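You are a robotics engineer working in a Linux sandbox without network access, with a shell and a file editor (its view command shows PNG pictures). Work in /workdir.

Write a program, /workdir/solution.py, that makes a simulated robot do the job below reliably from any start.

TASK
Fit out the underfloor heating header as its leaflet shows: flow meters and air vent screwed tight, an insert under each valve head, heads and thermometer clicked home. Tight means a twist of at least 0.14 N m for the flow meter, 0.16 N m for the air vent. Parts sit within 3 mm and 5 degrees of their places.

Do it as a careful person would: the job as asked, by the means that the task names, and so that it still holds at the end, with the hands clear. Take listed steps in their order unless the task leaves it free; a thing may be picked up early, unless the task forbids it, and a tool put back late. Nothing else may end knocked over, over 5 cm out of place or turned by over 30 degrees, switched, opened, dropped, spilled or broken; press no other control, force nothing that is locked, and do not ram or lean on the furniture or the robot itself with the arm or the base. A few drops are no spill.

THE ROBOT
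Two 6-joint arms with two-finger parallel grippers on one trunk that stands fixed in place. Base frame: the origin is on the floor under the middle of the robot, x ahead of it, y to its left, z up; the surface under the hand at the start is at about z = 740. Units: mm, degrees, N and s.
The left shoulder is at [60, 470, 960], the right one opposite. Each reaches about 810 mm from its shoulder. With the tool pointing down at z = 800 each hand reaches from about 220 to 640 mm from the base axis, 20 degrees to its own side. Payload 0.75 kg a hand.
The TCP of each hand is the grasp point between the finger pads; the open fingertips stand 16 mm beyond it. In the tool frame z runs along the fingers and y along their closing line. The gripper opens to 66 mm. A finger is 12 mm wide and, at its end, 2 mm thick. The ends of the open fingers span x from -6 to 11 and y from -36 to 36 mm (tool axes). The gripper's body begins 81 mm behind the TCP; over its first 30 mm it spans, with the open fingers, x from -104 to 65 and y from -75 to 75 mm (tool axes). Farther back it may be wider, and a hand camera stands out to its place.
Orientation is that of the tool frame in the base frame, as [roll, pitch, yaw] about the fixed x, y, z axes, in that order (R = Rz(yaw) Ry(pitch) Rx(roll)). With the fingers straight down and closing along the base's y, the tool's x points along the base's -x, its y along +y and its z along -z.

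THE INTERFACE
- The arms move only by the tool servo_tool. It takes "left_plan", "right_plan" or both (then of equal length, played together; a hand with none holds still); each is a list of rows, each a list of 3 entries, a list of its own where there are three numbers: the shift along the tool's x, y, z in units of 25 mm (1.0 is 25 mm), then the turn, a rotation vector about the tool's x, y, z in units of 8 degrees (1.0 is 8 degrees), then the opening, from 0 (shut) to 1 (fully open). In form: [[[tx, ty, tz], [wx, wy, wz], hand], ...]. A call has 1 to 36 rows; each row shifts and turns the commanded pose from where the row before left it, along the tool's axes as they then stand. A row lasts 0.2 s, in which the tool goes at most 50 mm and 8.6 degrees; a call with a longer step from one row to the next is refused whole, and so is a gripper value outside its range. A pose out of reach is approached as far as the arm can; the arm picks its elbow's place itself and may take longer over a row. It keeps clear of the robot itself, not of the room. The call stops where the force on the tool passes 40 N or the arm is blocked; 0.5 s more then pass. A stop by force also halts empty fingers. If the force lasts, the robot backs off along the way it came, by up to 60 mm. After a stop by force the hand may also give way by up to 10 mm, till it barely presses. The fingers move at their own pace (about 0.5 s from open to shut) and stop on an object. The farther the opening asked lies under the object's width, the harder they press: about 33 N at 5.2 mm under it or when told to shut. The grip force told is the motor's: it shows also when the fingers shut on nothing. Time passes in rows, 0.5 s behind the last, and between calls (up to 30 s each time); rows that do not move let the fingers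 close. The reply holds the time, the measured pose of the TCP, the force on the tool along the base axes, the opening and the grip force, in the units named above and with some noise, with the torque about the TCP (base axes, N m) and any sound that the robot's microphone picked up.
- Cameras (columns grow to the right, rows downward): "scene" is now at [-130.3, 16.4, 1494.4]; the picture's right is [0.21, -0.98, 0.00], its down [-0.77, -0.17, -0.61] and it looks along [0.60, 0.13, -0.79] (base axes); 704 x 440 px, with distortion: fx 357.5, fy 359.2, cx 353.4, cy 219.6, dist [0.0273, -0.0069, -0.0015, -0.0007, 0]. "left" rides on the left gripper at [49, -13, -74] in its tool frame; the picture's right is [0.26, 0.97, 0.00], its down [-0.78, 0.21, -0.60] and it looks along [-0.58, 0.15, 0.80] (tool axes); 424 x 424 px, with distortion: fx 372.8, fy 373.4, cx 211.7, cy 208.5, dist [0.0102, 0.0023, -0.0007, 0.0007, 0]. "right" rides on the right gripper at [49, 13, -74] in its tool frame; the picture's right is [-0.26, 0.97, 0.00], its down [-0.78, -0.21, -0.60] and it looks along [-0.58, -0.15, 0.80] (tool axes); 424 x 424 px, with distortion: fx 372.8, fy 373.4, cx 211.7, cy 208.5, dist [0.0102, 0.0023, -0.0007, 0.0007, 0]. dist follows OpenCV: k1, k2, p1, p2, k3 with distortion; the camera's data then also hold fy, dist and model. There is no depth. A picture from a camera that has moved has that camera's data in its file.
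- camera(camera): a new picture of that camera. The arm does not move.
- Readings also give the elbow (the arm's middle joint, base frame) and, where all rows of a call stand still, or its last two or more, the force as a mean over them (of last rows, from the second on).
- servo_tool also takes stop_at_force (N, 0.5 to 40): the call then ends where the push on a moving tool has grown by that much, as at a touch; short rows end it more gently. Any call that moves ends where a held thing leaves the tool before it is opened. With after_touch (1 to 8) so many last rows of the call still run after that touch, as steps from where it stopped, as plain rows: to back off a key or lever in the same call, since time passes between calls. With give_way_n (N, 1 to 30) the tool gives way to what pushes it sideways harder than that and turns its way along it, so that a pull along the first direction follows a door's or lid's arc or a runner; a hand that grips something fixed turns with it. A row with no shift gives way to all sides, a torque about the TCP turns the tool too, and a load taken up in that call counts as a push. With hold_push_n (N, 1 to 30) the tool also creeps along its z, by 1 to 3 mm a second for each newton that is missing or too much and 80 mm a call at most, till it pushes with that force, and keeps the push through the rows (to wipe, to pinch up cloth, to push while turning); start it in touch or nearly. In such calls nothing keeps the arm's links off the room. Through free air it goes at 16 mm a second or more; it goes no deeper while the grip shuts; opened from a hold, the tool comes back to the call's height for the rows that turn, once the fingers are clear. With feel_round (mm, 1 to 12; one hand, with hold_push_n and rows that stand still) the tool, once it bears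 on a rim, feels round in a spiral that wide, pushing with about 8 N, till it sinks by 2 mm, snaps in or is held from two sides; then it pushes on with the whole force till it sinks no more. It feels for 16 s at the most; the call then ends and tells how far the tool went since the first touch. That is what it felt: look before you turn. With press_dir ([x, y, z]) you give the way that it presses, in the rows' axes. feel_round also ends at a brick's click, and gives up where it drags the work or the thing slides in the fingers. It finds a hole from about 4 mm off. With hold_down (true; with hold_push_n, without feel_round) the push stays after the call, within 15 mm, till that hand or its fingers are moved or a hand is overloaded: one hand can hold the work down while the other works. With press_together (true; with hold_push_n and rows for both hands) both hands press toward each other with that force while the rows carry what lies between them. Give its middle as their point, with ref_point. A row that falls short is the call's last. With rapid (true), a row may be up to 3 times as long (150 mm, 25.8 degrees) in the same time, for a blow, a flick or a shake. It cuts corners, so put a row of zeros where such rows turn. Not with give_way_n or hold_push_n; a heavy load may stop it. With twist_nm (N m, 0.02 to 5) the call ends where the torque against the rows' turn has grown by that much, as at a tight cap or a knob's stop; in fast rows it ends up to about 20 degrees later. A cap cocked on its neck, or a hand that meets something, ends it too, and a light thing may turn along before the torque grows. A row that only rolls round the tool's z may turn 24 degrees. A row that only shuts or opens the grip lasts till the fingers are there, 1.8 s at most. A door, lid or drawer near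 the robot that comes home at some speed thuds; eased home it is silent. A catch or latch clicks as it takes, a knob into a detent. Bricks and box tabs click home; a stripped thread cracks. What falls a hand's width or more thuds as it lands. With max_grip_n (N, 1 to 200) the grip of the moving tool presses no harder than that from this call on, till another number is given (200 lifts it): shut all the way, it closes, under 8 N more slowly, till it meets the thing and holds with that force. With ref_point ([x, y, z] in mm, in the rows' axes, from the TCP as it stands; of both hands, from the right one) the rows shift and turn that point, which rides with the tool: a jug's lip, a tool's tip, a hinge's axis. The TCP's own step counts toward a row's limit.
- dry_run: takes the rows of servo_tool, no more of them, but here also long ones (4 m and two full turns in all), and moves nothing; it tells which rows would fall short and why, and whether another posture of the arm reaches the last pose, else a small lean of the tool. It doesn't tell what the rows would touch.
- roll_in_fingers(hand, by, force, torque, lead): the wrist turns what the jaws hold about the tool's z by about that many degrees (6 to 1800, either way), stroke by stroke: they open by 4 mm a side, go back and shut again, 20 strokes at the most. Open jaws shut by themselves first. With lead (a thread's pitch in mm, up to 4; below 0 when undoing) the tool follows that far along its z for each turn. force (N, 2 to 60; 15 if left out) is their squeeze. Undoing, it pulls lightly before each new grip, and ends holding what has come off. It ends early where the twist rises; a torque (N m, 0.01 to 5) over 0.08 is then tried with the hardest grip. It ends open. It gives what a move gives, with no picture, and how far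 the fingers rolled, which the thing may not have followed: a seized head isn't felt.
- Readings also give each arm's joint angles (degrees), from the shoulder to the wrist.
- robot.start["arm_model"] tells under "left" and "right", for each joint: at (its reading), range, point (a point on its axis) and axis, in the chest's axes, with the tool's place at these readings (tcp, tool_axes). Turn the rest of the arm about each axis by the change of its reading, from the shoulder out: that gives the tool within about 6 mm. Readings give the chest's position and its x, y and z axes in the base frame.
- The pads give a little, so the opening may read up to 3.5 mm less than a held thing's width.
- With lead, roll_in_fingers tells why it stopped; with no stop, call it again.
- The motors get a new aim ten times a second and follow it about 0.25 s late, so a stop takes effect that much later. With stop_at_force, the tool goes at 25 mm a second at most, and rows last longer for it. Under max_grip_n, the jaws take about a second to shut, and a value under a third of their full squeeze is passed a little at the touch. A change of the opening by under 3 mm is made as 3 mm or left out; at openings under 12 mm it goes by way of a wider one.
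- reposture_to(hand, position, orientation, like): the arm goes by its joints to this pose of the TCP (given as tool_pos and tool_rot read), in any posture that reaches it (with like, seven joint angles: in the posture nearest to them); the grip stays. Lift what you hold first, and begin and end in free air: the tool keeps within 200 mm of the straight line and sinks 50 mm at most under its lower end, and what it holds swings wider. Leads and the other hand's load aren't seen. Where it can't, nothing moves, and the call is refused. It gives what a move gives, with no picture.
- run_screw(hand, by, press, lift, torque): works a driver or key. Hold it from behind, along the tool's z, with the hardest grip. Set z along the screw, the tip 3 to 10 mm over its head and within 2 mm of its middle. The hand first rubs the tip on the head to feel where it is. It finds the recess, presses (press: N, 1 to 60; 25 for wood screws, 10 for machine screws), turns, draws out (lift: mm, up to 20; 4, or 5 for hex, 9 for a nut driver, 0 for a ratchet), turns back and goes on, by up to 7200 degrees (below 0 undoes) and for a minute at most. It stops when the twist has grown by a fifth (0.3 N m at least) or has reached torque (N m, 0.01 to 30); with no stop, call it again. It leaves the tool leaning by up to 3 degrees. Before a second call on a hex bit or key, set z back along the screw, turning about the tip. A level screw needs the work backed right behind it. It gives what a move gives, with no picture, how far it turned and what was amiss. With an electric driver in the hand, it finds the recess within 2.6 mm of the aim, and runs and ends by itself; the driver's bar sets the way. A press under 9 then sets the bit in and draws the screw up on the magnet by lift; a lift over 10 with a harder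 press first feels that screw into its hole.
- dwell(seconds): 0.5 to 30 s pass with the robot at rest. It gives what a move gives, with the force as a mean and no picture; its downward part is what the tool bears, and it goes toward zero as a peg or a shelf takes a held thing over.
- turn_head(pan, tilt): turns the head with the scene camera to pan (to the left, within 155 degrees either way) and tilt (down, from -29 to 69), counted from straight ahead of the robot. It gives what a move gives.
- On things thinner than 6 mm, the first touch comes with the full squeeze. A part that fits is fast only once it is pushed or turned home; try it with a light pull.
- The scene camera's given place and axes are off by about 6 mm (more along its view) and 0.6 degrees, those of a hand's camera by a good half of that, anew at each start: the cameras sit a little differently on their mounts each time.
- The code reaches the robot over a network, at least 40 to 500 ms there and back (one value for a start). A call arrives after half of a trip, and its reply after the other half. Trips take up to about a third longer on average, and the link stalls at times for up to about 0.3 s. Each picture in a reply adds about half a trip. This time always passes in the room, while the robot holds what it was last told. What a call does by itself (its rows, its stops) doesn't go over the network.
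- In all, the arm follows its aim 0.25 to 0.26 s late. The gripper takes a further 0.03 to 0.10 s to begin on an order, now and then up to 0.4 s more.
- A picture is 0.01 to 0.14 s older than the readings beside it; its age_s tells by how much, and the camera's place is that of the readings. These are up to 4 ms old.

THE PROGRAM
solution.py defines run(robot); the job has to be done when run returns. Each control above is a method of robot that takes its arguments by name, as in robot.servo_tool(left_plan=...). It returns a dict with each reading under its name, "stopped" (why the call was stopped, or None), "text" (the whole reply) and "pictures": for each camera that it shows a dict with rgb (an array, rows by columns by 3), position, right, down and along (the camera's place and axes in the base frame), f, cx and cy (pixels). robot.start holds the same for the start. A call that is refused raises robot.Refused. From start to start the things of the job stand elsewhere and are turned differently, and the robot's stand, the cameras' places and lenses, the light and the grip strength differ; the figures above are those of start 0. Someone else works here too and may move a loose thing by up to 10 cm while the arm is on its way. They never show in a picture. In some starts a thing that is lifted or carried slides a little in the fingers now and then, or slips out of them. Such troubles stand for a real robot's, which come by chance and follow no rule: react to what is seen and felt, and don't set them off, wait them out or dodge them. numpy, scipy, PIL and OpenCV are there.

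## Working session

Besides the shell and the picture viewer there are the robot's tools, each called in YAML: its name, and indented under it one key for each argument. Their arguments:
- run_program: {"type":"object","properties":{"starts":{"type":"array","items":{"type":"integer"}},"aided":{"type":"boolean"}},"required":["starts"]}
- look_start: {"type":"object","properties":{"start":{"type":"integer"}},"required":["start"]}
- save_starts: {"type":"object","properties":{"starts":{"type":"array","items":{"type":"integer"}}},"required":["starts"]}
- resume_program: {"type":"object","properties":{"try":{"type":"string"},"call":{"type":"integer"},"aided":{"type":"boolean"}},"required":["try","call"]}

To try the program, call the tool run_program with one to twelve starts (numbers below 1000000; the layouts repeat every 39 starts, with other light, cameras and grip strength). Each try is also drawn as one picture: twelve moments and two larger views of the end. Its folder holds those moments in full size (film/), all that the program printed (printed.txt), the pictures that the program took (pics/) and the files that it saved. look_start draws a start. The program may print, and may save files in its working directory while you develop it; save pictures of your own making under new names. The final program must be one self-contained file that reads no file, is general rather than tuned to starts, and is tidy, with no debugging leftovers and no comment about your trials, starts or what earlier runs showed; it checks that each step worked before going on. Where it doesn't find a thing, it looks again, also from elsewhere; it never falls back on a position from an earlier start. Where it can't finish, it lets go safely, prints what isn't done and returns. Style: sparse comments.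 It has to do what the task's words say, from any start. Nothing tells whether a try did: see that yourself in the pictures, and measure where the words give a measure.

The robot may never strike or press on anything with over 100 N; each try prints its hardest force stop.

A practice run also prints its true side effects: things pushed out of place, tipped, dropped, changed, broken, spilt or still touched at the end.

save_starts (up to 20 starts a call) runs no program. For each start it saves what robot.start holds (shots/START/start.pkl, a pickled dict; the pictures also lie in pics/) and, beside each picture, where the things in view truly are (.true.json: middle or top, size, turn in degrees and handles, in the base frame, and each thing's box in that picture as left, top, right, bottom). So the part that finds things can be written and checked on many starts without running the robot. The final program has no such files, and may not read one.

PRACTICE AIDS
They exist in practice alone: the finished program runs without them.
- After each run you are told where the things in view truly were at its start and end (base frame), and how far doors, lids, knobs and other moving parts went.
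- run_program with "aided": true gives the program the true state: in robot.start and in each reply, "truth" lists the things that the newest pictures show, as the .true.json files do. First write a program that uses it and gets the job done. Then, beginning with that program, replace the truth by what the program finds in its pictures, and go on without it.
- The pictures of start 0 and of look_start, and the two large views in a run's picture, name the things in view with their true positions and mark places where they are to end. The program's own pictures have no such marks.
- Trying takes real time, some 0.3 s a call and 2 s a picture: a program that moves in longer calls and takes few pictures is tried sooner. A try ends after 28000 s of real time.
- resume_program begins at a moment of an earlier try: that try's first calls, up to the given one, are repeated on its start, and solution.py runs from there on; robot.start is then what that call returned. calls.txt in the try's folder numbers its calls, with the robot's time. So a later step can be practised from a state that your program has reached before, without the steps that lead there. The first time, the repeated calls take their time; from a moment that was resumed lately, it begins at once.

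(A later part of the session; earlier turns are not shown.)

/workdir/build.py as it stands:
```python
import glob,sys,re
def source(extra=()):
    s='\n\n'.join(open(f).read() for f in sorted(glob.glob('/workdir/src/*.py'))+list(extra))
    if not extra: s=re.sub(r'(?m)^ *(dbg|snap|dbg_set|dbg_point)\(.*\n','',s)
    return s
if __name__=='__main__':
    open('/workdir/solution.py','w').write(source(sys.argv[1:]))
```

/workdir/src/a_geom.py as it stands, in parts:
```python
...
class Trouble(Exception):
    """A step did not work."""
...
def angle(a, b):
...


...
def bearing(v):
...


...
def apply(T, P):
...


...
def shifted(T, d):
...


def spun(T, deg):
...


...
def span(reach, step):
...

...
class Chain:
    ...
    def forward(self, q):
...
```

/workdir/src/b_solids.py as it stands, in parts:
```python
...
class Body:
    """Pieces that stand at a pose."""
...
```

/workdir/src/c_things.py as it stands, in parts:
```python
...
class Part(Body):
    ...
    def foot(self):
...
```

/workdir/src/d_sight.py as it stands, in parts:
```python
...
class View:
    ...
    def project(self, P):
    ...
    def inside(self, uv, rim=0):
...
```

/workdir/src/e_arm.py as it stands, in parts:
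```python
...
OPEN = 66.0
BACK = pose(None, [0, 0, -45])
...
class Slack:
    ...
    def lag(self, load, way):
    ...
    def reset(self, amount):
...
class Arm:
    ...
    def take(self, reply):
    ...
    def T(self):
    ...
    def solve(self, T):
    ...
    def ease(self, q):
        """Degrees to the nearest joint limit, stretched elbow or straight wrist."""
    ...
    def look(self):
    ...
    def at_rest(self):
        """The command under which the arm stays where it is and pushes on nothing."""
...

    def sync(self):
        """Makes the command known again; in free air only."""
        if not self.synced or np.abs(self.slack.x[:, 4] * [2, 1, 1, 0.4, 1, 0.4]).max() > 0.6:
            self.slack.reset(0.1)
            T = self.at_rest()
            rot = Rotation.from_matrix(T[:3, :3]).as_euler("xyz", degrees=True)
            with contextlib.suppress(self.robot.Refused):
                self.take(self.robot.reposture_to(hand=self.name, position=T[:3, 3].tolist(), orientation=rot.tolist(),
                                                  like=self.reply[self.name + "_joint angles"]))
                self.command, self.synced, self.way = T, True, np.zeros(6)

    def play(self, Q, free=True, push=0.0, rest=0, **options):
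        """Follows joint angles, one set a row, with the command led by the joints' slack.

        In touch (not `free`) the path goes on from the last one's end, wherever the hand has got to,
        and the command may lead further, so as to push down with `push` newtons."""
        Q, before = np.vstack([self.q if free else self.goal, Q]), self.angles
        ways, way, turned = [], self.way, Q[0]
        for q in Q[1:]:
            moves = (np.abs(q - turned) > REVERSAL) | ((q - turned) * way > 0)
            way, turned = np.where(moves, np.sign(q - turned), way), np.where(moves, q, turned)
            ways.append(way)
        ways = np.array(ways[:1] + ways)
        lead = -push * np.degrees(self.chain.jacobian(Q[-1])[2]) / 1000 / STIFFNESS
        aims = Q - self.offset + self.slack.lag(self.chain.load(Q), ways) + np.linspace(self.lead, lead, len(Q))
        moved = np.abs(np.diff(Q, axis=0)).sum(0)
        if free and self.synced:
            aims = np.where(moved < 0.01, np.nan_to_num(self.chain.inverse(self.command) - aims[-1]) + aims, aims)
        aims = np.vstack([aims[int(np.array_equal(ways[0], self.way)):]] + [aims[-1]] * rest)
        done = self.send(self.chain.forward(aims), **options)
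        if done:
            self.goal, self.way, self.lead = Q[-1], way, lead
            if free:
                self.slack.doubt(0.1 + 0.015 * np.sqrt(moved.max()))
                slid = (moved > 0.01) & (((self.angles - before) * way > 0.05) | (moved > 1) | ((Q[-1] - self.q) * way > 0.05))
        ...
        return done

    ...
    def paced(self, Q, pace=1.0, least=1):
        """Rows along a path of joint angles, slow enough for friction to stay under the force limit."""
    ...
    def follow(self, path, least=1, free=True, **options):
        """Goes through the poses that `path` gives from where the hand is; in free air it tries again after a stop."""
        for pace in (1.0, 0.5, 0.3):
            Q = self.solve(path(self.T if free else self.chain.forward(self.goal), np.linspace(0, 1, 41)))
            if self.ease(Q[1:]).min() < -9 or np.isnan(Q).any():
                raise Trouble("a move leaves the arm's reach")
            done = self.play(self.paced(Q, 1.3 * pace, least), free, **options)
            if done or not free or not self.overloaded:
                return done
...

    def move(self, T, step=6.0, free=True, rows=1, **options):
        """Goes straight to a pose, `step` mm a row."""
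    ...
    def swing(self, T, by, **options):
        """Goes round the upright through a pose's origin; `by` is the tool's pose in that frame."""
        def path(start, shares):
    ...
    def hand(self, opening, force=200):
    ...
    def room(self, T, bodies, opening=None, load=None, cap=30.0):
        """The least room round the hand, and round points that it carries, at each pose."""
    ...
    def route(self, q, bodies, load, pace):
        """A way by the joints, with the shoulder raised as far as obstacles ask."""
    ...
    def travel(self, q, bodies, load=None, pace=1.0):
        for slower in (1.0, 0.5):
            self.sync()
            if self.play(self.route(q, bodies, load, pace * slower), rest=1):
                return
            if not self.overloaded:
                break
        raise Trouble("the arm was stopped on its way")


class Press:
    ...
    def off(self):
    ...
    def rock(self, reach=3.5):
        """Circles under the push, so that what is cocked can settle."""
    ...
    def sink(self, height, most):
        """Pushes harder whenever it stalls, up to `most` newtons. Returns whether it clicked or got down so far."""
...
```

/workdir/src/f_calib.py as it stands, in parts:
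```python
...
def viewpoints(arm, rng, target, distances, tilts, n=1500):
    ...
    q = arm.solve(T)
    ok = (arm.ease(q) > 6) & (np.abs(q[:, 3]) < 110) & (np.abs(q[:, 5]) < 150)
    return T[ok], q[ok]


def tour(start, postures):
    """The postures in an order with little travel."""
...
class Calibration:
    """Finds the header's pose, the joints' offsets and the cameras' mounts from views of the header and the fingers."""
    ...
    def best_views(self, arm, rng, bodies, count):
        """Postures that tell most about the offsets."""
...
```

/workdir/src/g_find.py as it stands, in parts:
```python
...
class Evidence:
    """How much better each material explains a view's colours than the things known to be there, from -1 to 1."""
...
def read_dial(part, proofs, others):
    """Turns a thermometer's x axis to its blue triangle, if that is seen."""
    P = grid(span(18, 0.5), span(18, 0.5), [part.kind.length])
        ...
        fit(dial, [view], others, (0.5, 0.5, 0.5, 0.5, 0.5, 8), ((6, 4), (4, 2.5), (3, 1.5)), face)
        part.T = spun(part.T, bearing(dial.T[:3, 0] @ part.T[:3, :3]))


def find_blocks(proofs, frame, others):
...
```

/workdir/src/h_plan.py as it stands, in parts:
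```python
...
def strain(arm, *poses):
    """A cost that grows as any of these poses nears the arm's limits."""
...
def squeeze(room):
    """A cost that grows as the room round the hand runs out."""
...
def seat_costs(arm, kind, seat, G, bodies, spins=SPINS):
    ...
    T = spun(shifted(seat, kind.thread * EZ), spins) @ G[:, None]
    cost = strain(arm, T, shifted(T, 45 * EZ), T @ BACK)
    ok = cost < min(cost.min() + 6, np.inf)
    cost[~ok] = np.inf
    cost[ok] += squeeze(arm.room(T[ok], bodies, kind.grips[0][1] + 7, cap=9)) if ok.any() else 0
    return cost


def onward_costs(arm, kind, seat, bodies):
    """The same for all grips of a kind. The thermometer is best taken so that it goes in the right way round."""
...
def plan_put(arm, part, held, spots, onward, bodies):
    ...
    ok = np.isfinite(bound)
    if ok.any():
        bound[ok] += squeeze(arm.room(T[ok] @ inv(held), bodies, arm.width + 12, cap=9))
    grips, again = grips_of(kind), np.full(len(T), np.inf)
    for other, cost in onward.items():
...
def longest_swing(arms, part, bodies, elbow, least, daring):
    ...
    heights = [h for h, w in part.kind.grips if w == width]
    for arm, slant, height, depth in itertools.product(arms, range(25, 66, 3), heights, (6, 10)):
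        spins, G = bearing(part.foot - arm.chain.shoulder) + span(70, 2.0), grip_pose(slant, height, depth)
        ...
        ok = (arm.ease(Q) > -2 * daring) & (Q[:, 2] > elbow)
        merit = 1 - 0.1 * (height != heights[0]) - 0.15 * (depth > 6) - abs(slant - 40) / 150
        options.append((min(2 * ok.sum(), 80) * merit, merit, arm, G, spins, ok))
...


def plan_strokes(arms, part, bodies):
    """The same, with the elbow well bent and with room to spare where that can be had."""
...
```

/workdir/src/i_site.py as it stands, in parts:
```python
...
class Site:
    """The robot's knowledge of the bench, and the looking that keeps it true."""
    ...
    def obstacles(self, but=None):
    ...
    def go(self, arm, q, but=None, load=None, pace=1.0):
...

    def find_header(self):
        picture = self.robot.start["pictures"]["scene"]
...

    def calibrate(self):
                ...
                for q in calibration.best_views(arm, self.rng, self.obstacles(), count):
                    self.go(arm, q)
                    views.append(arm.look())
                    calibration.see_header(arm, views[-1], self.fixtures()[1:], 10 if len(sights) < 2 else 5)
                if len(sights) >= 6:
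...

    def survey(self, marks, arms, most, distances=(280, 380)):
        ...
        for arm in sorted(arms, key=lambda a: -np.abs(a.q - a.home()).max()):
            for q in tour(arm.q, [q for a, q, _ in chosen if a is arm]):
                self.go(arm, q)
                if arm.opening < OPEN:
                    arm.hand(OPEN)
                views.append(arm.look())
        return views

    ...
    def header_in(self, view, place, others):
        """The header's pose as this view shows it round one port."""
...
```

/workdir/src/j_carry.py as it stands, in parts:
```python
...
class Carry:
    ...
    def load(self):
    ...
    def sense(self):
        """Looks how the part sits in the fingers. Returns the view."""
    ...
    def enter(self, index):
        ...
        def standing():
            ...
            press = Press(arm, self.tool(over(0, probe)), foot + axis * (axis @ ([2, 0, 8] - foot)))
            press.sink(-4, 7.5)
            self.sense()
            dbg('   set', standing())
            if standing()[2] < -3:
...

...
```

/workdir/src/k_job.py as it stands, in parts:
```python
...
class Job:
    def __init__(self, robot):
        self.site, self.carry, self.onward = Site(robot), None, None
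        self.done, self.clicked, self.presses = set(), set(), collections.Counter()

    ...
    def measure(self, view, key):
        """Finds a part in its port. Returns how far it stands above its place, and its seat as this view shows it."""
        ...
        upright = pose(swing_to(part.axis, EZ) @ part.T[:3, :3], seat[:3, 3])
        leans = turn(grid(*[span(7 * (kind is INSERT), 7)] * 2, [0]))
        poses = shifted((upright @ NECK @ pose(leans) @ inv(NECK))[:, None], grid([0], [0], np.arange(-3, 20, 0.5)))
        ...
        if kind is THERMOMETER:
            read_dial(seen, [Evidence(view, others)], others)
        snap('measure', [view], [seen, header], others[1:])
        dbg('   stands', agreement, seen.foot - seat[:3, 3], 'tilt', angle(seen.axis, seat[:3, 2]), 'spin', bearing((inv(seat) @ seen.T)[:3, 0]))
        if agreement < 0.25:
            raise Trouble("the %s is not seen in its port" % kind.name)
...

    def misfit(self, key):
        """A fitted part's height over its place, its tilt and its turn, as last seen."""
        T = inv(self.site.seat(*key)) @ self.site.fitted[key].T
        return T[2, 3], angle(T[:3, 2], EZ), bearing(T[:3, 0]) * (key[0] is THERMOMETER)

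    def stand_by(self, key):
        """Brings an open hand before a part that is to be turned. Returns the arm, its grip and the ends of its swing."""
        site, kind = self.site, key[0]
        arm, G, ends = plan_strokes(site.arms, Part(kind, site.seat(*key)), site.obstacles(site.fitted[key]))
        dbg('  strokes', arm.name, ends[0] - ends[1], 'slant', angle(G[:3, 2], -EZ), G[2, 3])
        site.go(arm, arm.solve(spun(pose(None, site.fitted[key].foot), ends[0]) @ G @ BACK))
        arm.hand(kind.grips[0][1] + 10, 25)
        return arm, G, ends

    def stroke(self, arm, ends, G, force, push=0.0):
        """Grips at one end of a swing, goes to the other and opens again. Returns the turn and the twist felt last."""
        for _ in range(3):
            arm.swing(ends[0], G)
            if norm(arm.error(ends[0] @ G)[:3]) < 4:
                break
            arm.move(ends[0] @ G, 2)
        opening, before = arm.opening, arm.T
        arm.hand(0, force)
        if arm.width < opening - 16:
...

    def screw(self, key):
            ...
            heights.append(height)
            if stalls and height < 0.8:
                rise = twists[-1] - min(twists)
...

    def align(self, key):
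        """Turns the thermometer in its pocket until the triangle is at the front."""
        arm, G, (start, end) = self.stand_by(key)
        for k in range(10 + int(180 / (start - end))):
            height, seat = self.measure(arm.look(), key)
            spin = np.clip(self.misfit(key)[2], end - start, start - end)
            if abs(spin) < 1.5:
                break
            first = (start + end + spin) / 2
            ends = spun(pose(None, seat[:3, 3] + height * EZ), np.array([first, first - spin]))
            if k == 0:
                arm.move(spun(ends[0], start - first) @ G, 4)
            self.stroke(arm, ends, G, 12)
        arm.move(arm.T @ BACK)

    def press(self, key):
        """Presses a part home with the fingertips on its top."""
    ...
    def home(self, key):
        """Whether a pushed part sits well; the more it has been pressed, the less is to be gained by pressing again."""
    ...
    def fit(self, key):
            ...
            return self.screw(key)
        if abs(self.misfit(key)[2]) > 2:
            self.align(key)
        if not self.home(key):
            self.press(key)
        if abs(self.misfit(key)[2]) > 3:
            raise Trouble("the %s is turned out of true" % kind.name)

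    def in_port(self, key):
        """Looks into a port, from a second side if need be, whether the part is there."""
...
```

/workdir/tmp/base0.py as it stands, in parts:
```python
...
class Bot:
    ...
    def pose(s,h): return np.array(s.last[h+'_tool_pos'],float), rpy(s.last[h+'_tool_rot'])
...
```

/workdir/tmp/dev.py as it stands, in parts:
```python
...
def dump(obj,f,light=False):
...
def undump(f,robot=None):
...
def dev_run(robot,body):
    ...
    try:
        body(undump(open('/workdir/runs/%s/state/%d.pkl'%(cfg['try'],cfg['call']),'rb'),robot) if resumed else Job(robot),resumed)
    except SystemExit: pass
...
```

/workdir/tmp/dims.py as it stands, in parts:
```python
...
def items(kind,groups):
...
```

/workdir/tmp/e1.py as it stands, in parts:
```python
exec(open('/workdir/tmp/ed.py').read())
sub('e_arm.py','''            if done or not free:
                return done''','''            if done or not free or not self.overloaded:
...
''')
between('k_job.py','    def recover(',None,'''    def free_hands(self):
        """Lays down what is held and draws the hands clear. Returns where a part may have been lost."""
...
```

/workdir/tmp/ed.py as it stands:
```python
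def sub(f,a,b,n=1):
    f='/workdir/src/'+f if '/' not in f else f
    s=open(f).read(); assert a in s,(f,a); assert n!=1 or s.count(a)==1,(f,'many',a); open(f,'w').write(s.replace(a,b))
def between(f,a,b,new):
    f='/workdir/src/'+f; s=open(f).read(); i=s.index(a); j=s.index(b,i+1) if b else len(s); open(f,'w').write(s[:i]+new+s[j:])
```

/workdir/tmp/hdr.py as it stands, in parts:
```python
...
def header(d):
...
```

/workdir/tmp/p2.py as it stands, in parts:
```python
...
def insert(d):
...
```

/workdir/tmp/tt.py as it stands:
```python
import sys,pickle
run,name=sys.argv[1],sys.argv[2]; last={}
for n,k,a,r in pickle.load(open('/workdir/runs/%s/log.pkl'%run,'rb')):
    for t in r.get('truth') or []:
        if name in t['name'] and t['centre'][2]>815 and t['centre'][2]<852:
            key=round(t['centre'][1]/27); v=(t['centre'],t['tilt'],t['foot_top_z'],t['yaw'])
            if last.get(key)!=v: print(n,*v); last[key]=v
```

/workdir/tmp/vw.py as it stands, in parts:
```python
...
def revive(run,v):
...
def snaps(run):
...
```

```bash
cd /workdir && export OMP_NUM_THREADS=1 OPENBLAS_NUM_THREADS=1 && python3 - <<'E'
import sys; sys.path.insert(0,'tmp')
from ed import *
between('e_arm.py','    def sync(self):','    def play(self','''    def reposture(self, T):
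        rot = Rotation.from_matrix(T[:3, :3]).as_euler("xyz", degrees=True)
        with contextlib.suppress(self.robot.Refused):
            self.take(self.robot.reposture_to(hand=self.name, position=T[:3, 3].tolist(), orientation=rot.tolist(),
                                              like=self.reply[self.name + "_joint angles"]))
            self.command, self.synced, self.way = T, True, np.zeros(6)

    def sync(self):
        """Makes the command known again; in free air only."""
        if not self.synced or np.abs(self.slack.x[:, 4] * [2, 1, 1, 0.4, 1, 0.4]).max() > 0.6:
            self.slack.reset(0.1)
            self.reposture(self.at_rest())

    def creep(self, Q):
        """Goes on in small repostures while the arm is so stretched that mere friction reads as a large force."""
        for q in itertools.takewhile(lambda _: self.q[2] < 45, Q[:15]):
            self.reposture(self.chain.forward(q - self.offset + self.slack.lag(self.chain.load(q), np.sign(q - self.q))))
            dbg('   creep', self.q - q, self.reply['stopped'])
            if self.reply["stopped"] or np.abs(q - self.q).max() > 2:
                break

''')
sub('e_arm.py','''        for pace in (1.0, 0.5, 0.3):
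            Q = self.solve(path(self.T if free else self.chain.forward(self.goal), np.linspace(0, 1, 41)))
            if self.ease(Q[1:]).min() < -9 or np.isnan(Q).any():
                raise Trouble("a move leaves the arm's reach")
            done =''','''        for pace in (1.0, 0.5, 0.3, None, 0.3):
            Q = self.solve(path(self.T if free else self.chain.forward(self.goal), np.linspace(0, 1, 41)))
            if self.ease(Q[1:]).min() < -9 or np.isnan(Q).any():
                raise Trouble("a move leaves the arm's reach")
            if pace is None:
                self.creep(self.paced(Q, 0.6))
                continue
            done =''')
sub('e_arm.py','''        for slower in (1.0, 0.5):
            self.sync()
            if self.play(self.route(q, bodies, load, pace * slower), rest=1):
                return
            if not self.overloaded:
                break
''','''        for slower in (1.0, 0.6, 0.4):
            self.sync()
            if self.play(self.route(q, bodies, load, pace * slower), rest=1):
                return
            if not self.overloaded:
                break
            self.creep(self.route(q, bodies, load, 0.6))
''')
sub('f_calib.py','ok = (arm.ease(q) > 6) &','ok = (arm.ease(q) > 6) & (q[:, 2] > 38) &')
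# views that cannot be reached are left out
sub('i_site.py','''                    self.go(arm, q)
                    views.append(arm.look())
                    calibration.see_header''','''                    views.append(self.look_from(arm, q))
                    calibration.see_header''')
sub('i_site.py','''            for q in tour(arm.q, [q for a, q, _ in chosen if a is arm]):
                self.go(arm, q)
                if arm.opening < OPEN:
                    arm.hand(OPEN)
                views.append(arm.look())
''','''            views += [self.look_from(arm, q) for q in tour(arm.q, [q for a, q, _ in chosen if a is arm])]
''')
sub('i_site.py','''    def find_header(self):''','''    def look_from(self, arm, q):
        """A view from that posture, or from as far towards it as the arm gets."""
        with contextlib.suppress(Trouble):
            self.go(arm, q)
            if arm.opening < OPEN:
                arm.hand(OPEN)
        return arm.look()

    def find_header(self):''')
sub('k_job.py','if stalls and height < 0.8:','if stalls and height < 0.8 + 0.3 * min(stalls, 4):')
sub('h_plan.py','''    cost[ok] += squeeze(arm.room(T[ok], bodies, kind.grips[0][1] + 7, cap=9)) if ok.any() else 0
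''','''    if ok.any():
        cost[ok] += squeeze(arm.room(np.stack([T[ok], T[ok] @ BACK]), bodies, kind.grips[0][1] + 7, cap=9).min(0))
''')
sub('j_carry.py','''            press.sink(-4, 7.5)
            self.sense()
''','''            if not press.sink(-4, 7.5) and press.off[2] < -1.5:
                press.rock(1.5)
                press.sink(-4, 12.5)
            self.sense()
''')
E
grep -h "seat cost" -B1 runs/02[68]*/log.txt | grep "in hand" | awk '{print $(NF-2)}' | sort -n | awk '{printf "%d ", $1}'; echo; awk '$1>=335 && $1<=353' runs/028_start14/log.txt | cut -c1-170;  grep -h "set \[" runs/02[68]*/log.txt | awk '{printf "%s ", $5}'; awk '$1>=671 && $1<=682' runs/028_start6/log.txt | cut -c1-170
```

```text
-128 -100 -100 -90 -90 -90 -90 -89 -89 -80 -70 0 19 19 19 19 19 19 20 20 20 20 20 20 21 22 26 26 29 38 41 41 41 43 43 44 44 44 44 44 44 44 46 46 46 46 46 46 47 47 47 47 47 47 48 48 48 49 49 49 49 49 49 49 49 49 49 49 49 49 49 49 49 49 49 50 50 50 50 50 50 50 50 50 50 50 50 50 50 50 50 50 50 50 50 50 50 50 50 50 50 50 51 51 51 51 51 51 51 51 52 52 52 52 52 52 52 52 53 53 53 53 53 53 53 55 55 55 55 56 56 56 56 56 56 57 57 58 58 58 59 59 59 59 59 59 61 61 61 62 62 62 62 64 64 64 64 64 65 65 65 65 65 65 65 65 65 65 65 65 65 66 79 88 89 89 89 90 90 99 100 119 120 
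335 == flow meter 0
335 @ begin t 979.20 cpu 45.79
335  pick left [400.2 105.8 754.2] slant -80 cost 5.09 4.01 open 14.00 False
339   follow flow meter 0.90 -0.84 0.81 [0.2 0.2 0.8]
339   follow valve insert 0.84 -0.86 1.00 [0.1 0.1 -1.1]
339  pick left [400.4 106.0 755.0] slant -80 cost 4.36 4.01 open 14.00 True
343   close 0.89 [-0.2 0.0 -0.0] 0.15
346   at grip [0.3 -1.1 1.5 -0.3 0.0 -0.1]
348   shut 24.30 32.50
350     in hand 0.79 slid [0.0 -0.2 0.6 -0.2 -0.5 0.0] slant -80.65 w 24.30
350   seat cost 3.88 0.01
350 @ held t 1012.60 cpu 52.12
353     in hand 0.73 slid [0.2 -0.0 0.1 0.1 0.4 0.0] slant -80.23 w 24.30
-6.0 -6.7 -6.5 -6.0 -5.5 -4.6 -5.3 -6.3 -4.4 -5.1 -5.2 -5.6 -9.7 -5.9 -8.4 -3.8 -4.6 -4.1 -4.4 -4.1 -5.3 -4.6 -5.0 -3.8 -6.4 -5.7 -4.6 -4.1 -6.3 -4.8 -4.6 -4.4 -4.5 -7.7 -4.6 -7.9 -6.9 -4.8 -5.2 -3.9 -4.7 -4.2 -3.8 -4.6 -8.2 -8.7 -5.5 -5.1 -5.5 -5.2 -5.2 -4.8 -3.8 -5.4 -4.6 -9.3 -4.4 -4.9 -7.8 -3.0 -5.3 -6.1 -5.1 -4.8 -3.9 -4.4 -3.8 -7.8 -7.2 -7.9 -4.9 -4.8 -4.7 -5.0 -4.3 -3.9 -4.0 -4.3 -9.4 -4.8 -6.3 -7.0 -4.4 -4.7 -6.0 -5.1 -4.2 -4.4 -4.6 -8.8 -5.4 -9.2 -6.1 -5.0 -5.0 -5.2 -4.1 -4.0 -4.9 -4.4 -9.1 -1.3 -5.8 -4.6 -6.2 -5.0 -5.4 -4.2 -3.9 -4.8 -4.3 -4.7 -6.5 -6.4 -5.5 -4.0 -5.4 -4.9 -4.9 -4.8 -5.0 -4.6 -3.8 -4.8 -5.8 -8.9 -7.1 -4.4 -3.6 -3.4 -4.4 -4.4 -3.4 -4.3 -7.5 -3.7 -3.8 -5.8 -5.0 -3.0 -2.7 -2.4 -4.0 -4.7 -5.8 -4.5 -4.7 -4.4 -4.5 -5.5 -6.9 -10.8 -5.1 -4.3 -5.0 -4.8 -4.1 -4.3 -4.5 -2.7 -7.7 -4.7 -6.2 -4.4 -5.4 -5.1 -5.4 -6.5 -5.7 -4.8 -4.1 671     in hand 0.60 slid [-0.1 -0.0 0.0 0.0 -0.2 -0.0] slant 50.05 w 19.80
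671     header 0.37 [-0.1 0.0 0.4 -0.1 0.1 -0.0]
671    over 12 [1.3 0.4 11.6 -0.2 -0.0 0.2]
672    nudged [-0.7 -0.0 5.4 0.0 0.2 -0.3]
673      F 0.00 off [1.0 -0.7 3.9] bias [0.0 0.1 0.0] [-8.0 16.8 3.8] 19.80
674      F 0.00 off [0.2 0.2 1.9] bias [-0.3 0.2 0.0] [3.3 -2.5 4.0] 19.80
675      F 0.00 off [-0.4 0.7 -0.8] bias [-0.3 0.2 0.0] [1.4 -1.3 3.5] 19.80
676      F 0.00 off [0.1 -0.0 -2.9] bias [-0.3 0.0 0.0] [0.8 -2.7 4.0] 19.80
677      F 0.00 off [0.1 -0.1 -2.8] bias [-0.3 0.0 0.0] [-0.5 -0.9 6.1] 19.80
678      F 2.50 off [0.2 -0.2 -3.0] bias [-0.3 0.0 0.0] [-3.2 7.7 8.1] 19.80
679      F 5.00 off [0.3 -0.5 -3.2] bias [-0.3 0.0 0.0] [-0.9 3.2 8.7] 19.80
680      F 7.50 off [0.6 -0.9 -3.9] bias [-0.3 0.0 0.0] [4.4 -6.4 11.0] 19.60
681      F 7.50 off [0.7 -1.1 -4.1] bias [-0.3 0.2 0.0] [4.7 -7.7 11.9] 19.60
682     in hand 0.59 slid [-0.4 -0.2 0.8 3.3 0.6 -0.0] slant 50.65 w 19.60
682    set [0.6 0.1 -3.0 0.5 -3.0 -0.4]
```

```bash
cd /workdir && export OMP_NUM_THREADS=1 OPENBLAS_NUM_THREADS=1 && python3 - <<'E'
import sys; sys.path.insert(0,'tmp')
from ed import *
sub('j_carry.py','''            if not press.sink(-4, 7.5) and press.off[2] < -1.5:
                press.rock(1.5)
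                press.sink(-4, 12.5)
            self.sense()
''','''            press.sink(-4, 7.5)
            self.sense()
            if -3.3 < standing()[2] < -1.8:
                press.rock(1.5)
                press.sink(press.off[2] - 1.5, 12.5)
                self.sense()
''')
sub('h_plan.py','''    cost = strain(arm, T, shifted(T, 45 * EZ), T @ BACK)
    ok''','''    cost = strain(arm, T, shifted(T, 45 * EZ), T @ BACK) + 3 * (angle(T[..., :3, 2], -EZ) > 75)
    ok''')
E
awk '$1>=1018 && $1<=1112' runs/028_start16/log.txt | grep -v -E "  F |header|nudged" | cut -c1-190;  awk '$1>=996 && $1<=1050' runs/028_start8/log.txt | grep -v -E "  F |header|nudged" | cut -c1-190
```

```text
1018    stands 0.54 [-0.2 0.1 0.6] tilt 0.65 spin 107.78
1018 == thermometer 0
1018 @ begin t 2275.70 cpu 121.10
1018  pick right [662.6 -236.1 764.6] slant 29 cost 2.53 1.51 open 14.00 False
1023   follow thermometer 0.80 -0.64 1.00 [1.2 0.5 -0.7]
1023  pick right [663.8 -235.5 763.9] slant 29 cost 1.95 1.51 open 14.00 True
1027   close 0.69 [0.1 0.1 -0.1] 0.05
1030   at grip [-0.3 -0.5 0.9 -0.3 0.1 0.3]
1032   shut 37.90 32.90
1034     in hand 0.72 slid [-1.2 0.1 -0.7 -0.1 0.3 -0.0] slant 29.51 w 37.90
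1034   seat cost 2.18 0.00
1034 @ held t 2309.40 cpu 125.10
1036     in hand 0.78 slid [-0.0 -0.0 -0.1 -0.1 0.2 0.1] slant 29.69 w 37.90
1038     in hand 0.84 slid [0.1 -0.0 0.0 -0.0 -0.2 -0.5] slant 29.48 w 37.90
1038    over 26 [-0.1 1.4 23.5 0.3 0.3 -0.6]
1040     in hand 0.75 slid [0.1 -0.0 -0.0 0.0 -0.1 0.1] slant 29.42 w 37.90
1040    over 12 [0.2 0.3 12.6 0.3 -0.0 -0.3]
1047     in hand 0.75 slid [-0.1 0.0 0.0 -0.0 0.2 0.1] slant 29.61 w 37.90
1047    set [0.4 1.0 -4.7 -0.0 -0.0 0.2]
1055    stands 0.57 [0.5 0.0 5.9] tilt 0.71 spin 116.39
1055 @ placed t 2338.10 cpu 126.96
1055   strokes right 84.00 slant 40.00 27.88
1059    stands 0.54 [-0.0 0.3 6.5] tilt 0.35 spin 116.55
1063     stroke 39.10 83.99 0.33 [-6.6 -13.2 3.5] [1.6 -0.0 1.3] [-0.7 1.1 -2.5]
1065    stands 0.56 [0.5 0.3 6.4] tilt 3.61 spin 32.58
1068     stroke 38.80 32.49 0.12 [-10.9 -13.5 4.9] [-3.3 -0.5 -1.3] [0.4 -0.2 0.5]
1070    stands 0.43 [0.2 0.4 6.6] tilt 3.18 spin 32.64
1073     stroke 39.00 32.91 -0.16 [-5.3 -8.1 6.9] [0.3 -0.2 1.0] [-1.2 -0.3 -1.1]
1075    stands 0.24 [0.3 0.2 8.7] tilt 1.14 spin 32.75
1075 TROUBLE the thermometer is not seen in its port 
1075 == thermometer 0
1075 @ begin t 2384.90 cpu 129.44
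1078 survey 1 1.00
1081    stands 0.76 [-0.5 -0.2 5.8] tilt 6.57 spin -32.16
1081   strokes right 84.00 slant 40.00 27.88
1084    stands 0.48 [-0.4 0.1 6.8] tilt 6.15 spin -31.63
1088     stroke 39.10 -31.70 -0.23 [-12.7 -9.3 3.5] [0.2 0.8 1.0] [0.4 0.6 -0.2]
1090    stands 0.48 [0.2 0.6 6.4] tilt 1.30 spin 0.98
1091   press right slant 38.00
1094    stands 0.48 [0.1 0.5 6.1] tilt 1.26 spin 0.53
1108 !! heard: snap
996    stands 0.63 [-0.3 -0.3 0.3] tilt 0.42 spin -119.13
996 == thermometer 0
996 @ begin t 2429.30 cpu 124.93
996  pick right [550.6 -193.2 762.8] slant 20 cost 2.31 1.50 open 14.00 False
1000   follow thermometer 0.83 -0.71 1.00 [-0.3 -0.2 -0.1]
1000  pick right [550.3 -193.4 762.8] slant 20 cost 1.65 1.50 open 14.00 True
1004   close 0.88 [0.1 0.4 0.3] 0.08
1007   at grip [0.3 0.5 1.7 0.6 -0.0 -0.1]
1009   shut 38.00 31.20
1011     in hand 0.88 slid [-0.1 0.6 0.2 -0.3 -0.3 0.7] slant 19.17 w 38.00
1011   seat cost 2.11 0.00
1011 @ held t 2459.40 cpu 128.87
1014     in hand 0.90 slid [-0.1 0.0 -0.0 0.1 0.2 0.2] slant 19.32 w 38.00
1016     in hand 0.90 slid [0.0 -0.0 -0.0 -0.0 0.0 -0.0] slant 19.33 w 38.00
1016    over 26 [1.8 -0.1 23.0 -0.2 -0.6 -0.1]
1018     in hand 0.89 slid [-0.0 0.0 0.0 -0.0 0.0 -0.0] slant 19.34 w 38.00
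1018    over 12 [0.6 0.7 10.8 0.1 -0.3 0.3]
1023     in hand 0.90 slid [-0.0 0.0 0.0 -0.0 0.0 -0.0] slant 19.35 w 38.00
1023    set [0.1 0.9 -4.1 0.1 -0.1 0.1]
1032    stands 0.70 [0.0 -0.3 6.3] tilt 0.25 spin 31.55
1032 @ placed t 2497.40 cpu 130.58
1032   strokes right 84.00 slant 34.00 28.09
1036    stands 0.56 [0.0 0.3 7.3] tilt 0.80 spin 32.39
1040     stroke 38.60 32.56 0.03 [-14.7 -14.4 4.9] [-0.4 -0.0 -2.0] [-0.0 -0.4 1.1]
1042    stands 0.55 [0.4 0.6 7.5] tilt 0.87 spin 0.22
1043   press right slant 26.00
1046    stands 0.59 [0.4 0.3 7.0] tilt 1.30 spin -0.37
```

```bash
cd /workdir && export OMP_NUM_THREADS=1 OPENBLAS_NUM_THREADS=1 && cat tmp/lib.py | head -40; python3 tmp/crop.py 028_start16 1065 1070 1075 1090 r=130 s=1 z=0.9 c=4
```

```text
import glob,pickle,sys,time,json,os,warnings
def dbg(*a): pass
def snap(*a): pass
def dbg_set(o,**k): o.__dict__.update(k)
for _f in sorted(glob.glob('/workdir/src/*.py')): exec(compile(open(_f).read(),_f,'exec'))
np.set_printoptions(suppress=True,linewidth=220,precision=2)
def canvas(view,s=2,gamma=.75):
    return cv2.resize((255*np.clip(view.rgb/255,0,1)**gamma).astype(np.uint8),None,fx=s,fy=s,interpolation=cv2.INTER_CUBIC)
def dots(im,uv,s,col=(0,255,0)):
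    col=np.broadcast_to(col,(len(uv),3))
    for p,c in zip(uv,col):
        x,y=((p+.5)*s-.5).round().astype(int)
        if 0<=x<im.shape[1]-1 and 0<=y<im.shape[0]-1: im[y:y+1+(s>2.5),x:x+1+(s>2.5)]=c
    return im
def sheet(ims,cols,f='/workdir/tmp/a.png'):
    H=max(i.shape[0] for i in ims);W=max(i.shape[1] for i in ims)
    ims=[cv2.copyMakeBorder(np.ascontiguousarray(i),0,H-i.shape[0],0,W-i.shape[1],0) for i in ims]
    while len(ims)%cols: ims.append(np.zeros((H,W,3),np.uint8))
    cv2.imwrite(f,np.vstack([np.hstack(ims[i:i+cols]) for i in range(0,len(ims),cols)])[...,::-1])
def overlay(view,bodies,others=(),s=2,rot=True,text=''):
    im=canvas(view,s)
    for b in bodies:
        o=Outline(view,b,[x for x in list(bodies)+list(others) if x is not b],2.0); dots(im,o.uv,s,np.where(o.plain[:,None],(255,0,255),(0,255,0)))
    if rot and im.shape[0]==im.shape[1]: im=im[::-1,::-1].copy()
    cv2.putText(im,text,(3,16),0,.55,(255,255,0),1)
    return im
def mkview(d):
    v=View.__new__(View); v.__dict__.update(d); return v
def trace(log,name,start):
    """per servo call: commanded joints, measured joints, reply"""
    ch=Chain(start['arm_model'][name],start['chest position']); out=[]; C=None
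    rd=lambda r:pose(Rotation.from_euler('xyz',r[name+'_tool_rot'],degrees=True).as_matrix(),r[name+'_tool_pos'])
    for i,(k,a,r) in enumerate(log):
        if k=='reposture_to' and a['hand']==name: C=pose(Rotation.from_euler('xyz',a['orientation'],degrees=True).as_matrix(),a['position'])
        elif k=='servo_tool' and name+'_plan' in a:
            for t,w,h in a[name+'_plan']: C=C@twist(np.r_[np.array(t)*25,np.array(w)*8])
        else: continue
        out.append((i,ch.inverse(C),ch.inverse(rd(r)),r,a))
    return ch,out
def survey_data(s,run='015'):
```

View /workdir/tmp/a.png

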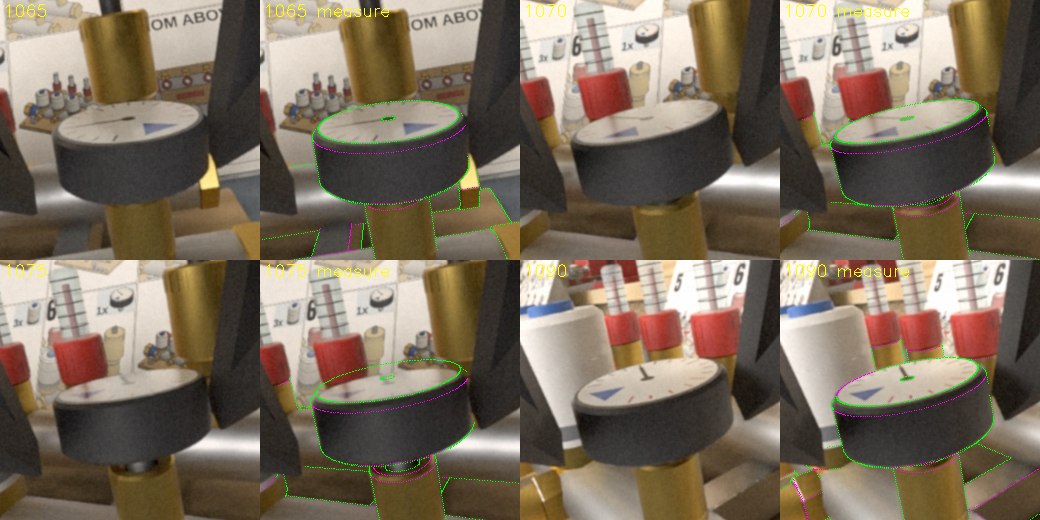

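```bash
cd /workdir && export OMP_NUM_THREADS=1 OPENBLAS_NUM_THREADS=1 && python3 - <<'E'
import sys; sys.path.insert(0,'tmp')
from ed import *
sub('g_find.py','''"""Turns a thermometer's x axis to its blue triangle, if that is seen."""''','''"""Turns a thermometer's x axis to its blue triangle. Returns whether that is seen."""''')
sub('g_find.py','''        part.T = spun(part.T, bearing(dial.T[:3, 0] @ part.T[:3, :3]))
''','''        part.T = spun(part.T, bearing(dial.T[:3, 0] @ part.T[:3, :3]))
    return len(blue) > 30
''')
sub('h_plan.py','''    for arm, slant, height, depth in itertools.product(arms, range(25, 66, 3), heights, (6, 10)):''','''    steepest, ideal, leeway = (19, 22, 60) if part.kind is THERMOMETER else (25, 40, 150)
    for arm, slant, height, depth in itertools.product(arms, range(steepest, 66, 3), heights, (6, 10)):''')
sub('h_plan.py','abs(slant - 40) / 150','abs(slant - ideal) / leeway')
sub('k_job.py','span(7 * (kind is INSERT), 7)','span(7 * (kind in (INSERT, THERMOMETER)), 7)')
sub('k_job.py','''            read_dial(seen, [Evidence(view, others)], others)
''','''            self.dial_read = read_dial(seen, [Evidence(view, others)], others)
''')
sub('k_job.py','''        self.site, self.carry, self.onward = Site(robot), None, None
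''','''        self.site, self.carry, self.onward, self.dial_read = Site(robot), None, None, False
''')
between('k_job.py','    def misfit(self, key):','    def stand_by','''    def misfit(self, key):
        """A fitted part's height over its place, its tilt and its turn, as last seen."""
        T = inv(self.site.seat(*key)) @ self.site.fitted[key].T
        return T[2, 3], angle(T[:3, 2], EZ), bearing(T[:3, 0])

    def faces_front(self, key, within):
        if key[0] is not THERMOMETER:
            return True
        if not (self.dial_read or self.in_port(key) and self.dial_read):
            raise Trouble("the thermometer's dial is not seen")
        return abs(self.misfit(key)[2]) < within

''')
between('k_job.py','    def align(self, key):','    def press(self, key):','''    def align(self, key):
        """Turns the thermometer in its pocket until the triangle is at the front."""
        part, (arm, G, (start, end)) = self.site.fitted[key], self.stand_by(key)
        for _ in range(6 + int(180 / (start - end))):
            height, seat = self.measure(arm.look(), key)
            spin = np.clip(self.misfit(key)[2], end - start, start - end)
            if abs(spin) < 1.5:
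                return
            ends = spun(pose(None, seat[:3, 3] + height * EZ), (start + end + np.array([spin, -spin])) / 2)
            arm.swing(ends[0], G @ BACK)
            arm.move(ends[0] @ G, 4)
            part.T = spun(part.T, -self.stroke(arm, ends, G, 12)[0])
            arm.move(arm.T @ BACK)

''')
sub('k_job.py','''        if abs(self.misfit(key)[2]) > 2:
            self.align(key)
        if not self.home(key):
            self.press(key)
        if abs(self.misfit(key)[2]) > 3:
''','''        for _ in range(3):
            if not self.faces_front(key, 2):
                self.align(key)
        if not self.home(key):
            self.press(key)
        if not self.faces_front(key, 3.5):
''')
E
awk '$1>=1205 && $1<=1297' runs/028_start10/log.txt | grep -v -E "  F |nudged" | cut -c1-190 | tail -32; python3 tmp/tt.py 028_start10 insert | tail -12;  grep -h stands runs/028*/log.txt | awk '$3<0.33{printf "%s ",$3}'
```

```text
1227     in hand 0.67 slid [-0.1 -0.0 0.0 0.0 -0.1 -0.0] slant 51.01 w 20.40
1227     header 0.36 [0.2 -0.6 -0.0 0.2 -0.0 0.2]
1227    over 12 [-0.5 0.6 13.0 0.2 0.1 -0.1]
1236     in hand 0.61 slid [-0.6 -0.1 0.7 -0.6 0.1 -0.0] slant 51.11 w 19.80
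1236    set [-0.2 -0.8 -5.2 -0.0 -0.1 -0.2]
1243     header 0.42 [0.4 -0.4 0.4 0.3 -0.1 0.1]
1243    stands 0.28 [-0.5 0.1 10.3] tilt 2.51 spin 23.98
1243 @ placed t 3304.70 cpu 133.84
1243   press left slant 50.00
1246     header 0.45 [0.3 -0.3 0.1 0.1 -0.2 0.1]
1246    stands 0.23 [-0.5 0.9 8.9] tilt 9.49 spin 23.84
1246 TROUBLE the valve insert is not seen in its port 
1246 == valve insert 0
1246 @ begin t 3308.70 cpu 134.47
1246 survey 1 1.00
1250     header 0.54 [0.6 -0.5 -1.7 -0.2 -0.3 -0.3]
1250    stands 0.44 [-0.1 0.0 14.3] tilt 2.28 spin 0.29
1250   press right slant 32.00
1254     header 0.46 [0.7 -0.5 -1.6 -0.7 -0.3 -0.3]
1254    stands 0.33 [-0.5 0.5 11.1] tilt 3.13 spin 0.66
1268      rocked [-0.4 -0.9 -0.2] [-14.9 -18.5 12.4]
1276     header 0.45 [0.4 -0.8 -1.5 -0.6 -0.3 -0.3]
1276    stands 0.28 [0.1 0.2 1.6] tilt 2.88 spin 0.84
1276   press right slant 32.00
1279     header 0.40 [0.8 -0.9 -1.4 -0.2 -0.1 -0.3]
1279    stands 0.31 [-0.0 -0.0 0.3] tilt 1.36 spin 1.18
1289      rocked [-1.0 1.5 -0.1] [-11.8 -20.7 10.7]
1297     header 0.43 [0.8 -0.5 -1.5 -0.2 -0.2 -0.3]
1297    stands 0.28 [-0.0 -0.1 0.3] tilt 1.67 spin 1.49
1297 == valve head 0
1297 @ begin t 3410.30 cpu 137.51
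1297  pick right [428.3 -355.7 761.1] slant 50 cost 0.98 0.04 open 14.00 False
1232 [466.0, 54.0, 838.0] 0 [820.0, 856.0] 96.0
1234 [466.0, 54.0, 838.0] 1 [820.0, 856.0] 96.0
1235 [465.0, 55.0, 835.0] 1 [816.0, 853.0] 95.0
1237 [465.0, 55.0, 833.0] 2 [815.0, 852.0] 95.0
1238 [465.0, 55.0, 833.0] 3 [814.0, 851.0] 95.0
1240 [465.0, 55.0, 833.0] 3 [814.0, 851.0] 94.0
1262 [465.0, 55.0, 833.0] 2 [814.0, 851.0] 94.0
1263 [465.0, 55.0, 831.0] 3 [813.0, 850.0] 95.0
1265 [465.0, 54.0, 827.0] 6 [808.0, 847.0] 95.0
1266 [465.0, 54.0, 826.0] 6 [806.0, 845.0] 95.0
1267 [466.0, 55.0, 823.0] 1 [805.0, 841.0] 94.0
1268 [465.0, 55.0, 822.0] 0 [804.0, 840.0] 94.0
0.28 0.23 0.28 0.31 0.28 0.31 0.32 0.32 0.32 0.32 0.28 0.29 0.26 0.24 0.30 0.27 0.31 0.26 0.32 
```

```bash
cd /workdir && export OMP_NUM_THREADS=1 OPENBLAS_NUM_THREADS=1 && python3 tmp/crop.py 028_start10 1243 1246 1276 1297 r=70 s=2 z=0.6 c=4
```

```text
(no output)
```

View /workdir/tmp/a.png

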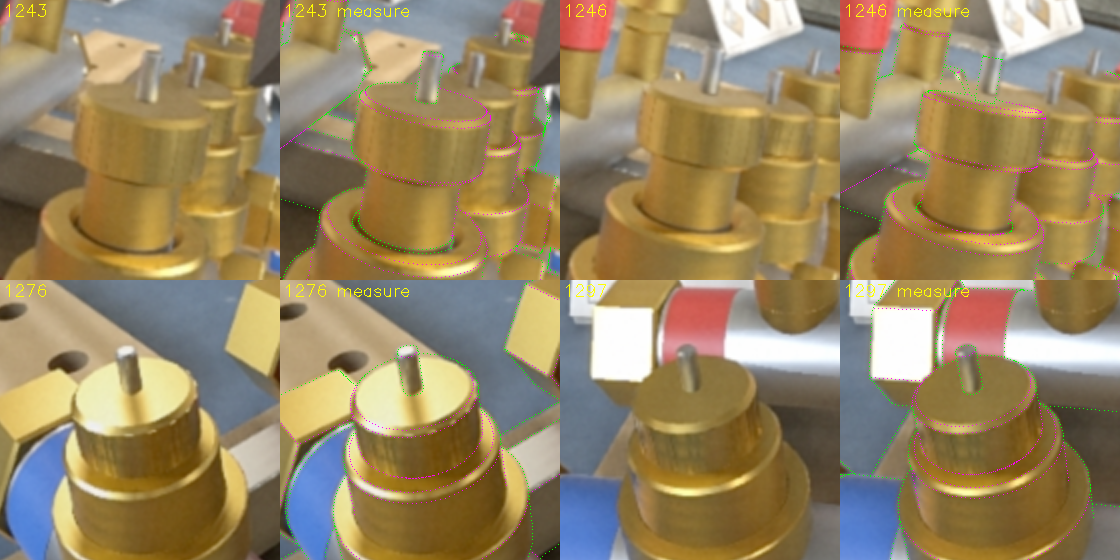

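```bash
cd /workdir && export OMP_NUM_THREADS=1 OPENBLAS_NUM_THREADS=1 && cat > tmp/t_empty.py <<'E'
exec(open('/workdir/tmp/vw.py').read())
rec={}
def dbg(*a):
    if a[0].strip()=='stands': rec['a']=a[1]; rec['h']=a[2][2]
def mouth_agreement(site,view,key):
    kind,index=key; T=site.header_in(view,kind.places[index],[])
    mouth=min(HEADER,key=lambda p:norm(p.middle-[*kind.places[index][:2],RIM]))
    return fit(Body([mouth],T),[view],[Body(HEADER,T)]+[b for b in site.bodies(site.fitted[key]) if b is not site.header],(.7,.7,.7,.1,.1,.1),((4,2.5),(3,1.5),(3,1)),T@pose(None,mouth.middle))[0]
out=[]
for pre in sys.argv[2:]:
  for run in sorted(glob.glob('/workdir/runs/%s*'%pre)):
    name=os.path.basename(run); st=sorted(int(os.path.basename(f)[:-4]) for f in glob.glob(run+'/state/*.pkl'))
    if not st: continue
    last=None
    for n,tag,views,bodies,others in snaps(name):
        if tag!='measure': continue
        kind=bodies[0].kind
        if kind.thread and n%3: continue
        job=undump(open(run+'/state/%d.pkl'%max(s for s in st if s<=n),'rb')); site=job.site
        key=min([k for k in site.fitted if k[0] is kind],key=lambda k:norm(site.seat(*k)[:2,3]-bodies[0].foot[:2]))
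        v=revive(name,views[0])
        keys=[(key,1)]
        for kk in KINDS:
            for i in range(len(kk.places)):
                P=apply(site.header.T,np.r_[kk.places[i][:2],RIM+8])
                if (kk,i) not in site.fitted and v.inside(v.project(P),40) and norm(P-v.eye)<190 and (kk is not HEAD or (INSERT,i) in site.fitted) and (kk is not HEAD or n%4==0): keys.append(((kk,i),0))
        for k,filled in keys:
            if not filled: site.fitted[k]=Part(k[0],site.seat(*k))
            with contextlib.suppress(Trouble): job.measure(v,k)
            out.append((name,n,k[0].name,filled,rec['a'],mouth_agreement(site,v,k),rec['h']))
            if not filled: del site.fitted[k]
pickle.dump(out,open('/workdir/tmp/%s.pkl'%sys.argv[1],'wb'))
E
time (python3 tmp/t_empty.py e1 028_start10 028_start16 028_start29 & python3 tmp/t_empty.py e2 028_start5 028_start11 028_start7; wait); python3 - <<'E'
import pickle,numpy as np
np.set_printoptions(precision=2,suppress=True,linewidth=200)
o=pickle.load(open('/workdir/tmp/e1.pkl','rb'))+pickle.load(open('/workdir/tmp/e2.pkl','rb'))
for k in sorted({x[2] for x in o}):
    for f in (1,0):
        a=np.array([x[4:6] for x in o if x[2]==k and x[3]==f])
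        if len(a): print(k,f,len(a),'part',np.percentile(a[:,0],[0,5,50,95,100]),'mouth',np.percentile(a[:,1],[0,5,50,95,100]),'diff',np.percentile(a[:,0]-a[:,1],[0,5,50,95,100]))
E
```

```text
air vent 1 31 part [0.32 0.34 0.38 0.49 0.5 ] mouth [0.   0.   0.03 0.38 0.53] diff [-0.12  0.03  0.36  0.49  0.5 ]
flow meter 1 53 part [0.33 0.42 0.49 0.61 0.63] mouth [0.   0.   0.   0.36 0.69] diff [-0.18  0.11  0.47  0.6   0.63]
flow meter 0 17 part [0.07 0.08 0.17 0.19 0.2 ] mouth [0.   0.   0.38 0.63 0.87] diff [-0.79 -0.5  -0.2   0.19  0.2 ]
thermometer 1 25 part [0.33 0.44 0.63 0.69 0.75] mouth [0.   0.   0.04 0.12 0.13] diff [0.2  0.41 0.58 0.67 0.75]
thermometer 0 9 part [0.1  0.11 0.16 0.33 0.33] mouth [0.   0.   0.38 0.51 0.53] diff [-0.38 -0.37 -0.05  0.16  0.17]
valve head 1 56 part [0.39 0.49 0.58 0.67 0.72] mouth [0.   0.   0.01 0.06 0.07] diff [0.38 0.48 0.57 0.67 0.69]
valve head 0 26 part [0.06 0.06 0.1  0.15 0.26] mouth [0.   0.   0.11 0.59 0.69] diff [-0.54 -0.48 -0.01  0.11  0.26]
valve insert 1 58 part [0.23 0.27 0.37 0.47 0.55] mouth [0.   0.   0.22 0.55 0.67] diff [-0.37 -0.24  0.19  0.44  0.46]
valve insert 0 24 part [0.08 0.08 0.12 0.15 0.16] mouth [0.   0.   0.28 0.81 0.82] diff [-0.72 -0.71 -0.17  0.14  0.16]
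real	1m47.950s
user	3m14.322s
sys	0m0.890s
```

```bash
cd /workdir && export OMP_NUM_THREADS=1 OPENBLAS_NUM_THREADS=1 && python3 - <<'E'
import sys; sys.path.insert(0,'tmp')
from ed import *
sub('k_job.py','if agreement < 0.25:','if agreement < (0.19 if kind is INSERT else 0.26):')
E
python3 build.py tmp/dev.py tmp/main.py && python3 -c "
import solution; print('ok')"; cat > tmp/t_offl.py <<'E'
exec(open('/workdir/tmp/vw.py').read())
for name,n in (('028_start16',1055),('028_start29',1273),('028_start8',1032)):
    job=undump(open('/workdir/runs/%s/state/%d.pkl'%(name,n),'rb')); site=job.site; key=(THERMOMETER,0)
    t=time.time(); arm,G,ends=plan_strokes(site.arms,Part(THERMOMETER,site.seat(*key)),site.obstacles(site.fitted.get(key)))
    print(arm.name,ends,angle(G[:3,2],-EZ),time.time()-t)
    for kind in KINDS:
        t=time.time(); site.fitted={k:p for k,p in site.fitted.items() if KINDS.index(k[0])<KINDS.index(kind)} if 0 else site.fitted
        bodies=[b for b in site.obstacles() if not isinstance(b,Part) or KINDS.index(b.kind)<KINDS.index(kind)]
        print(' ',kind.name,[[round(float(onward_costs(a,kind,site.seat(kind,i),bodies).min()),2) for a in site.arms] for i in range(len(kind.places))],time.time()-t)
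    for arm in site.arms:
        c=Calibration(site.arms,site.header); print(len(c.best_views(arm,site.rng,site.obstacles(),7)))
E
python3 tmp/t_offl.py
```

```text
ok
right [95.34 11.34] 21.999999999999996 0.10418057441711426
  flow meter [[0.01, 1.68], [0.01, 0.18], [0.04, 0.04]] 12.952234745025635
  air vent [[0.19, 0.01]] 5.900283098220825
  valve insert [[0.51, 1.32], [0.52, 0.95], [0.55, 0.55]] 23.133708000183105
  valve head [[0.0, 0.1], [0.0, 0.02], [0.01, 0.01]] 23.413426399230957
  thermometer [[0.42, 0.0]] 7.282073736190796
7
7
right [80.67 -3.33] 21.999999999999996 0.07502293586730957
  flow meter [[0.18, inf], [1.26, 1.71], [inf, 0.21]] 2.4552464485168457
  air vent [[inf, 0.03]] 2.4803292751312256
  valve insert [[0.94, 2.06], [0.99, 1.02], [1.99, 0.95]] 11.257966756820679
  valve head [[0.02, 0.26], [0.05, 0.05], [0.25, 0.02]] 10.880444765090942
  thermometer [[inf, 0.01]] 3.550226926803589
7
7
right [94.44 10.44] 21.999999999999996 0.09686398506164551
  flow meter [[0.01, 0.19], [0.04, 0.04], [0.18, 0.01]] 12.580915451049805
  air vent [[4.72, 0.0]] 5.845990180969238
  valve insert [[0.52, 0.95], [0.54, 0.55], [0.95, 0.52]] 21.95380401611328
  valve head [[0.0, 0.02], [0.01, 0.01], [0.02, 0.0]] 23.73636770248413
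  thermometer [[5.06, 0.0]] 7.23164176940918
7
7
```

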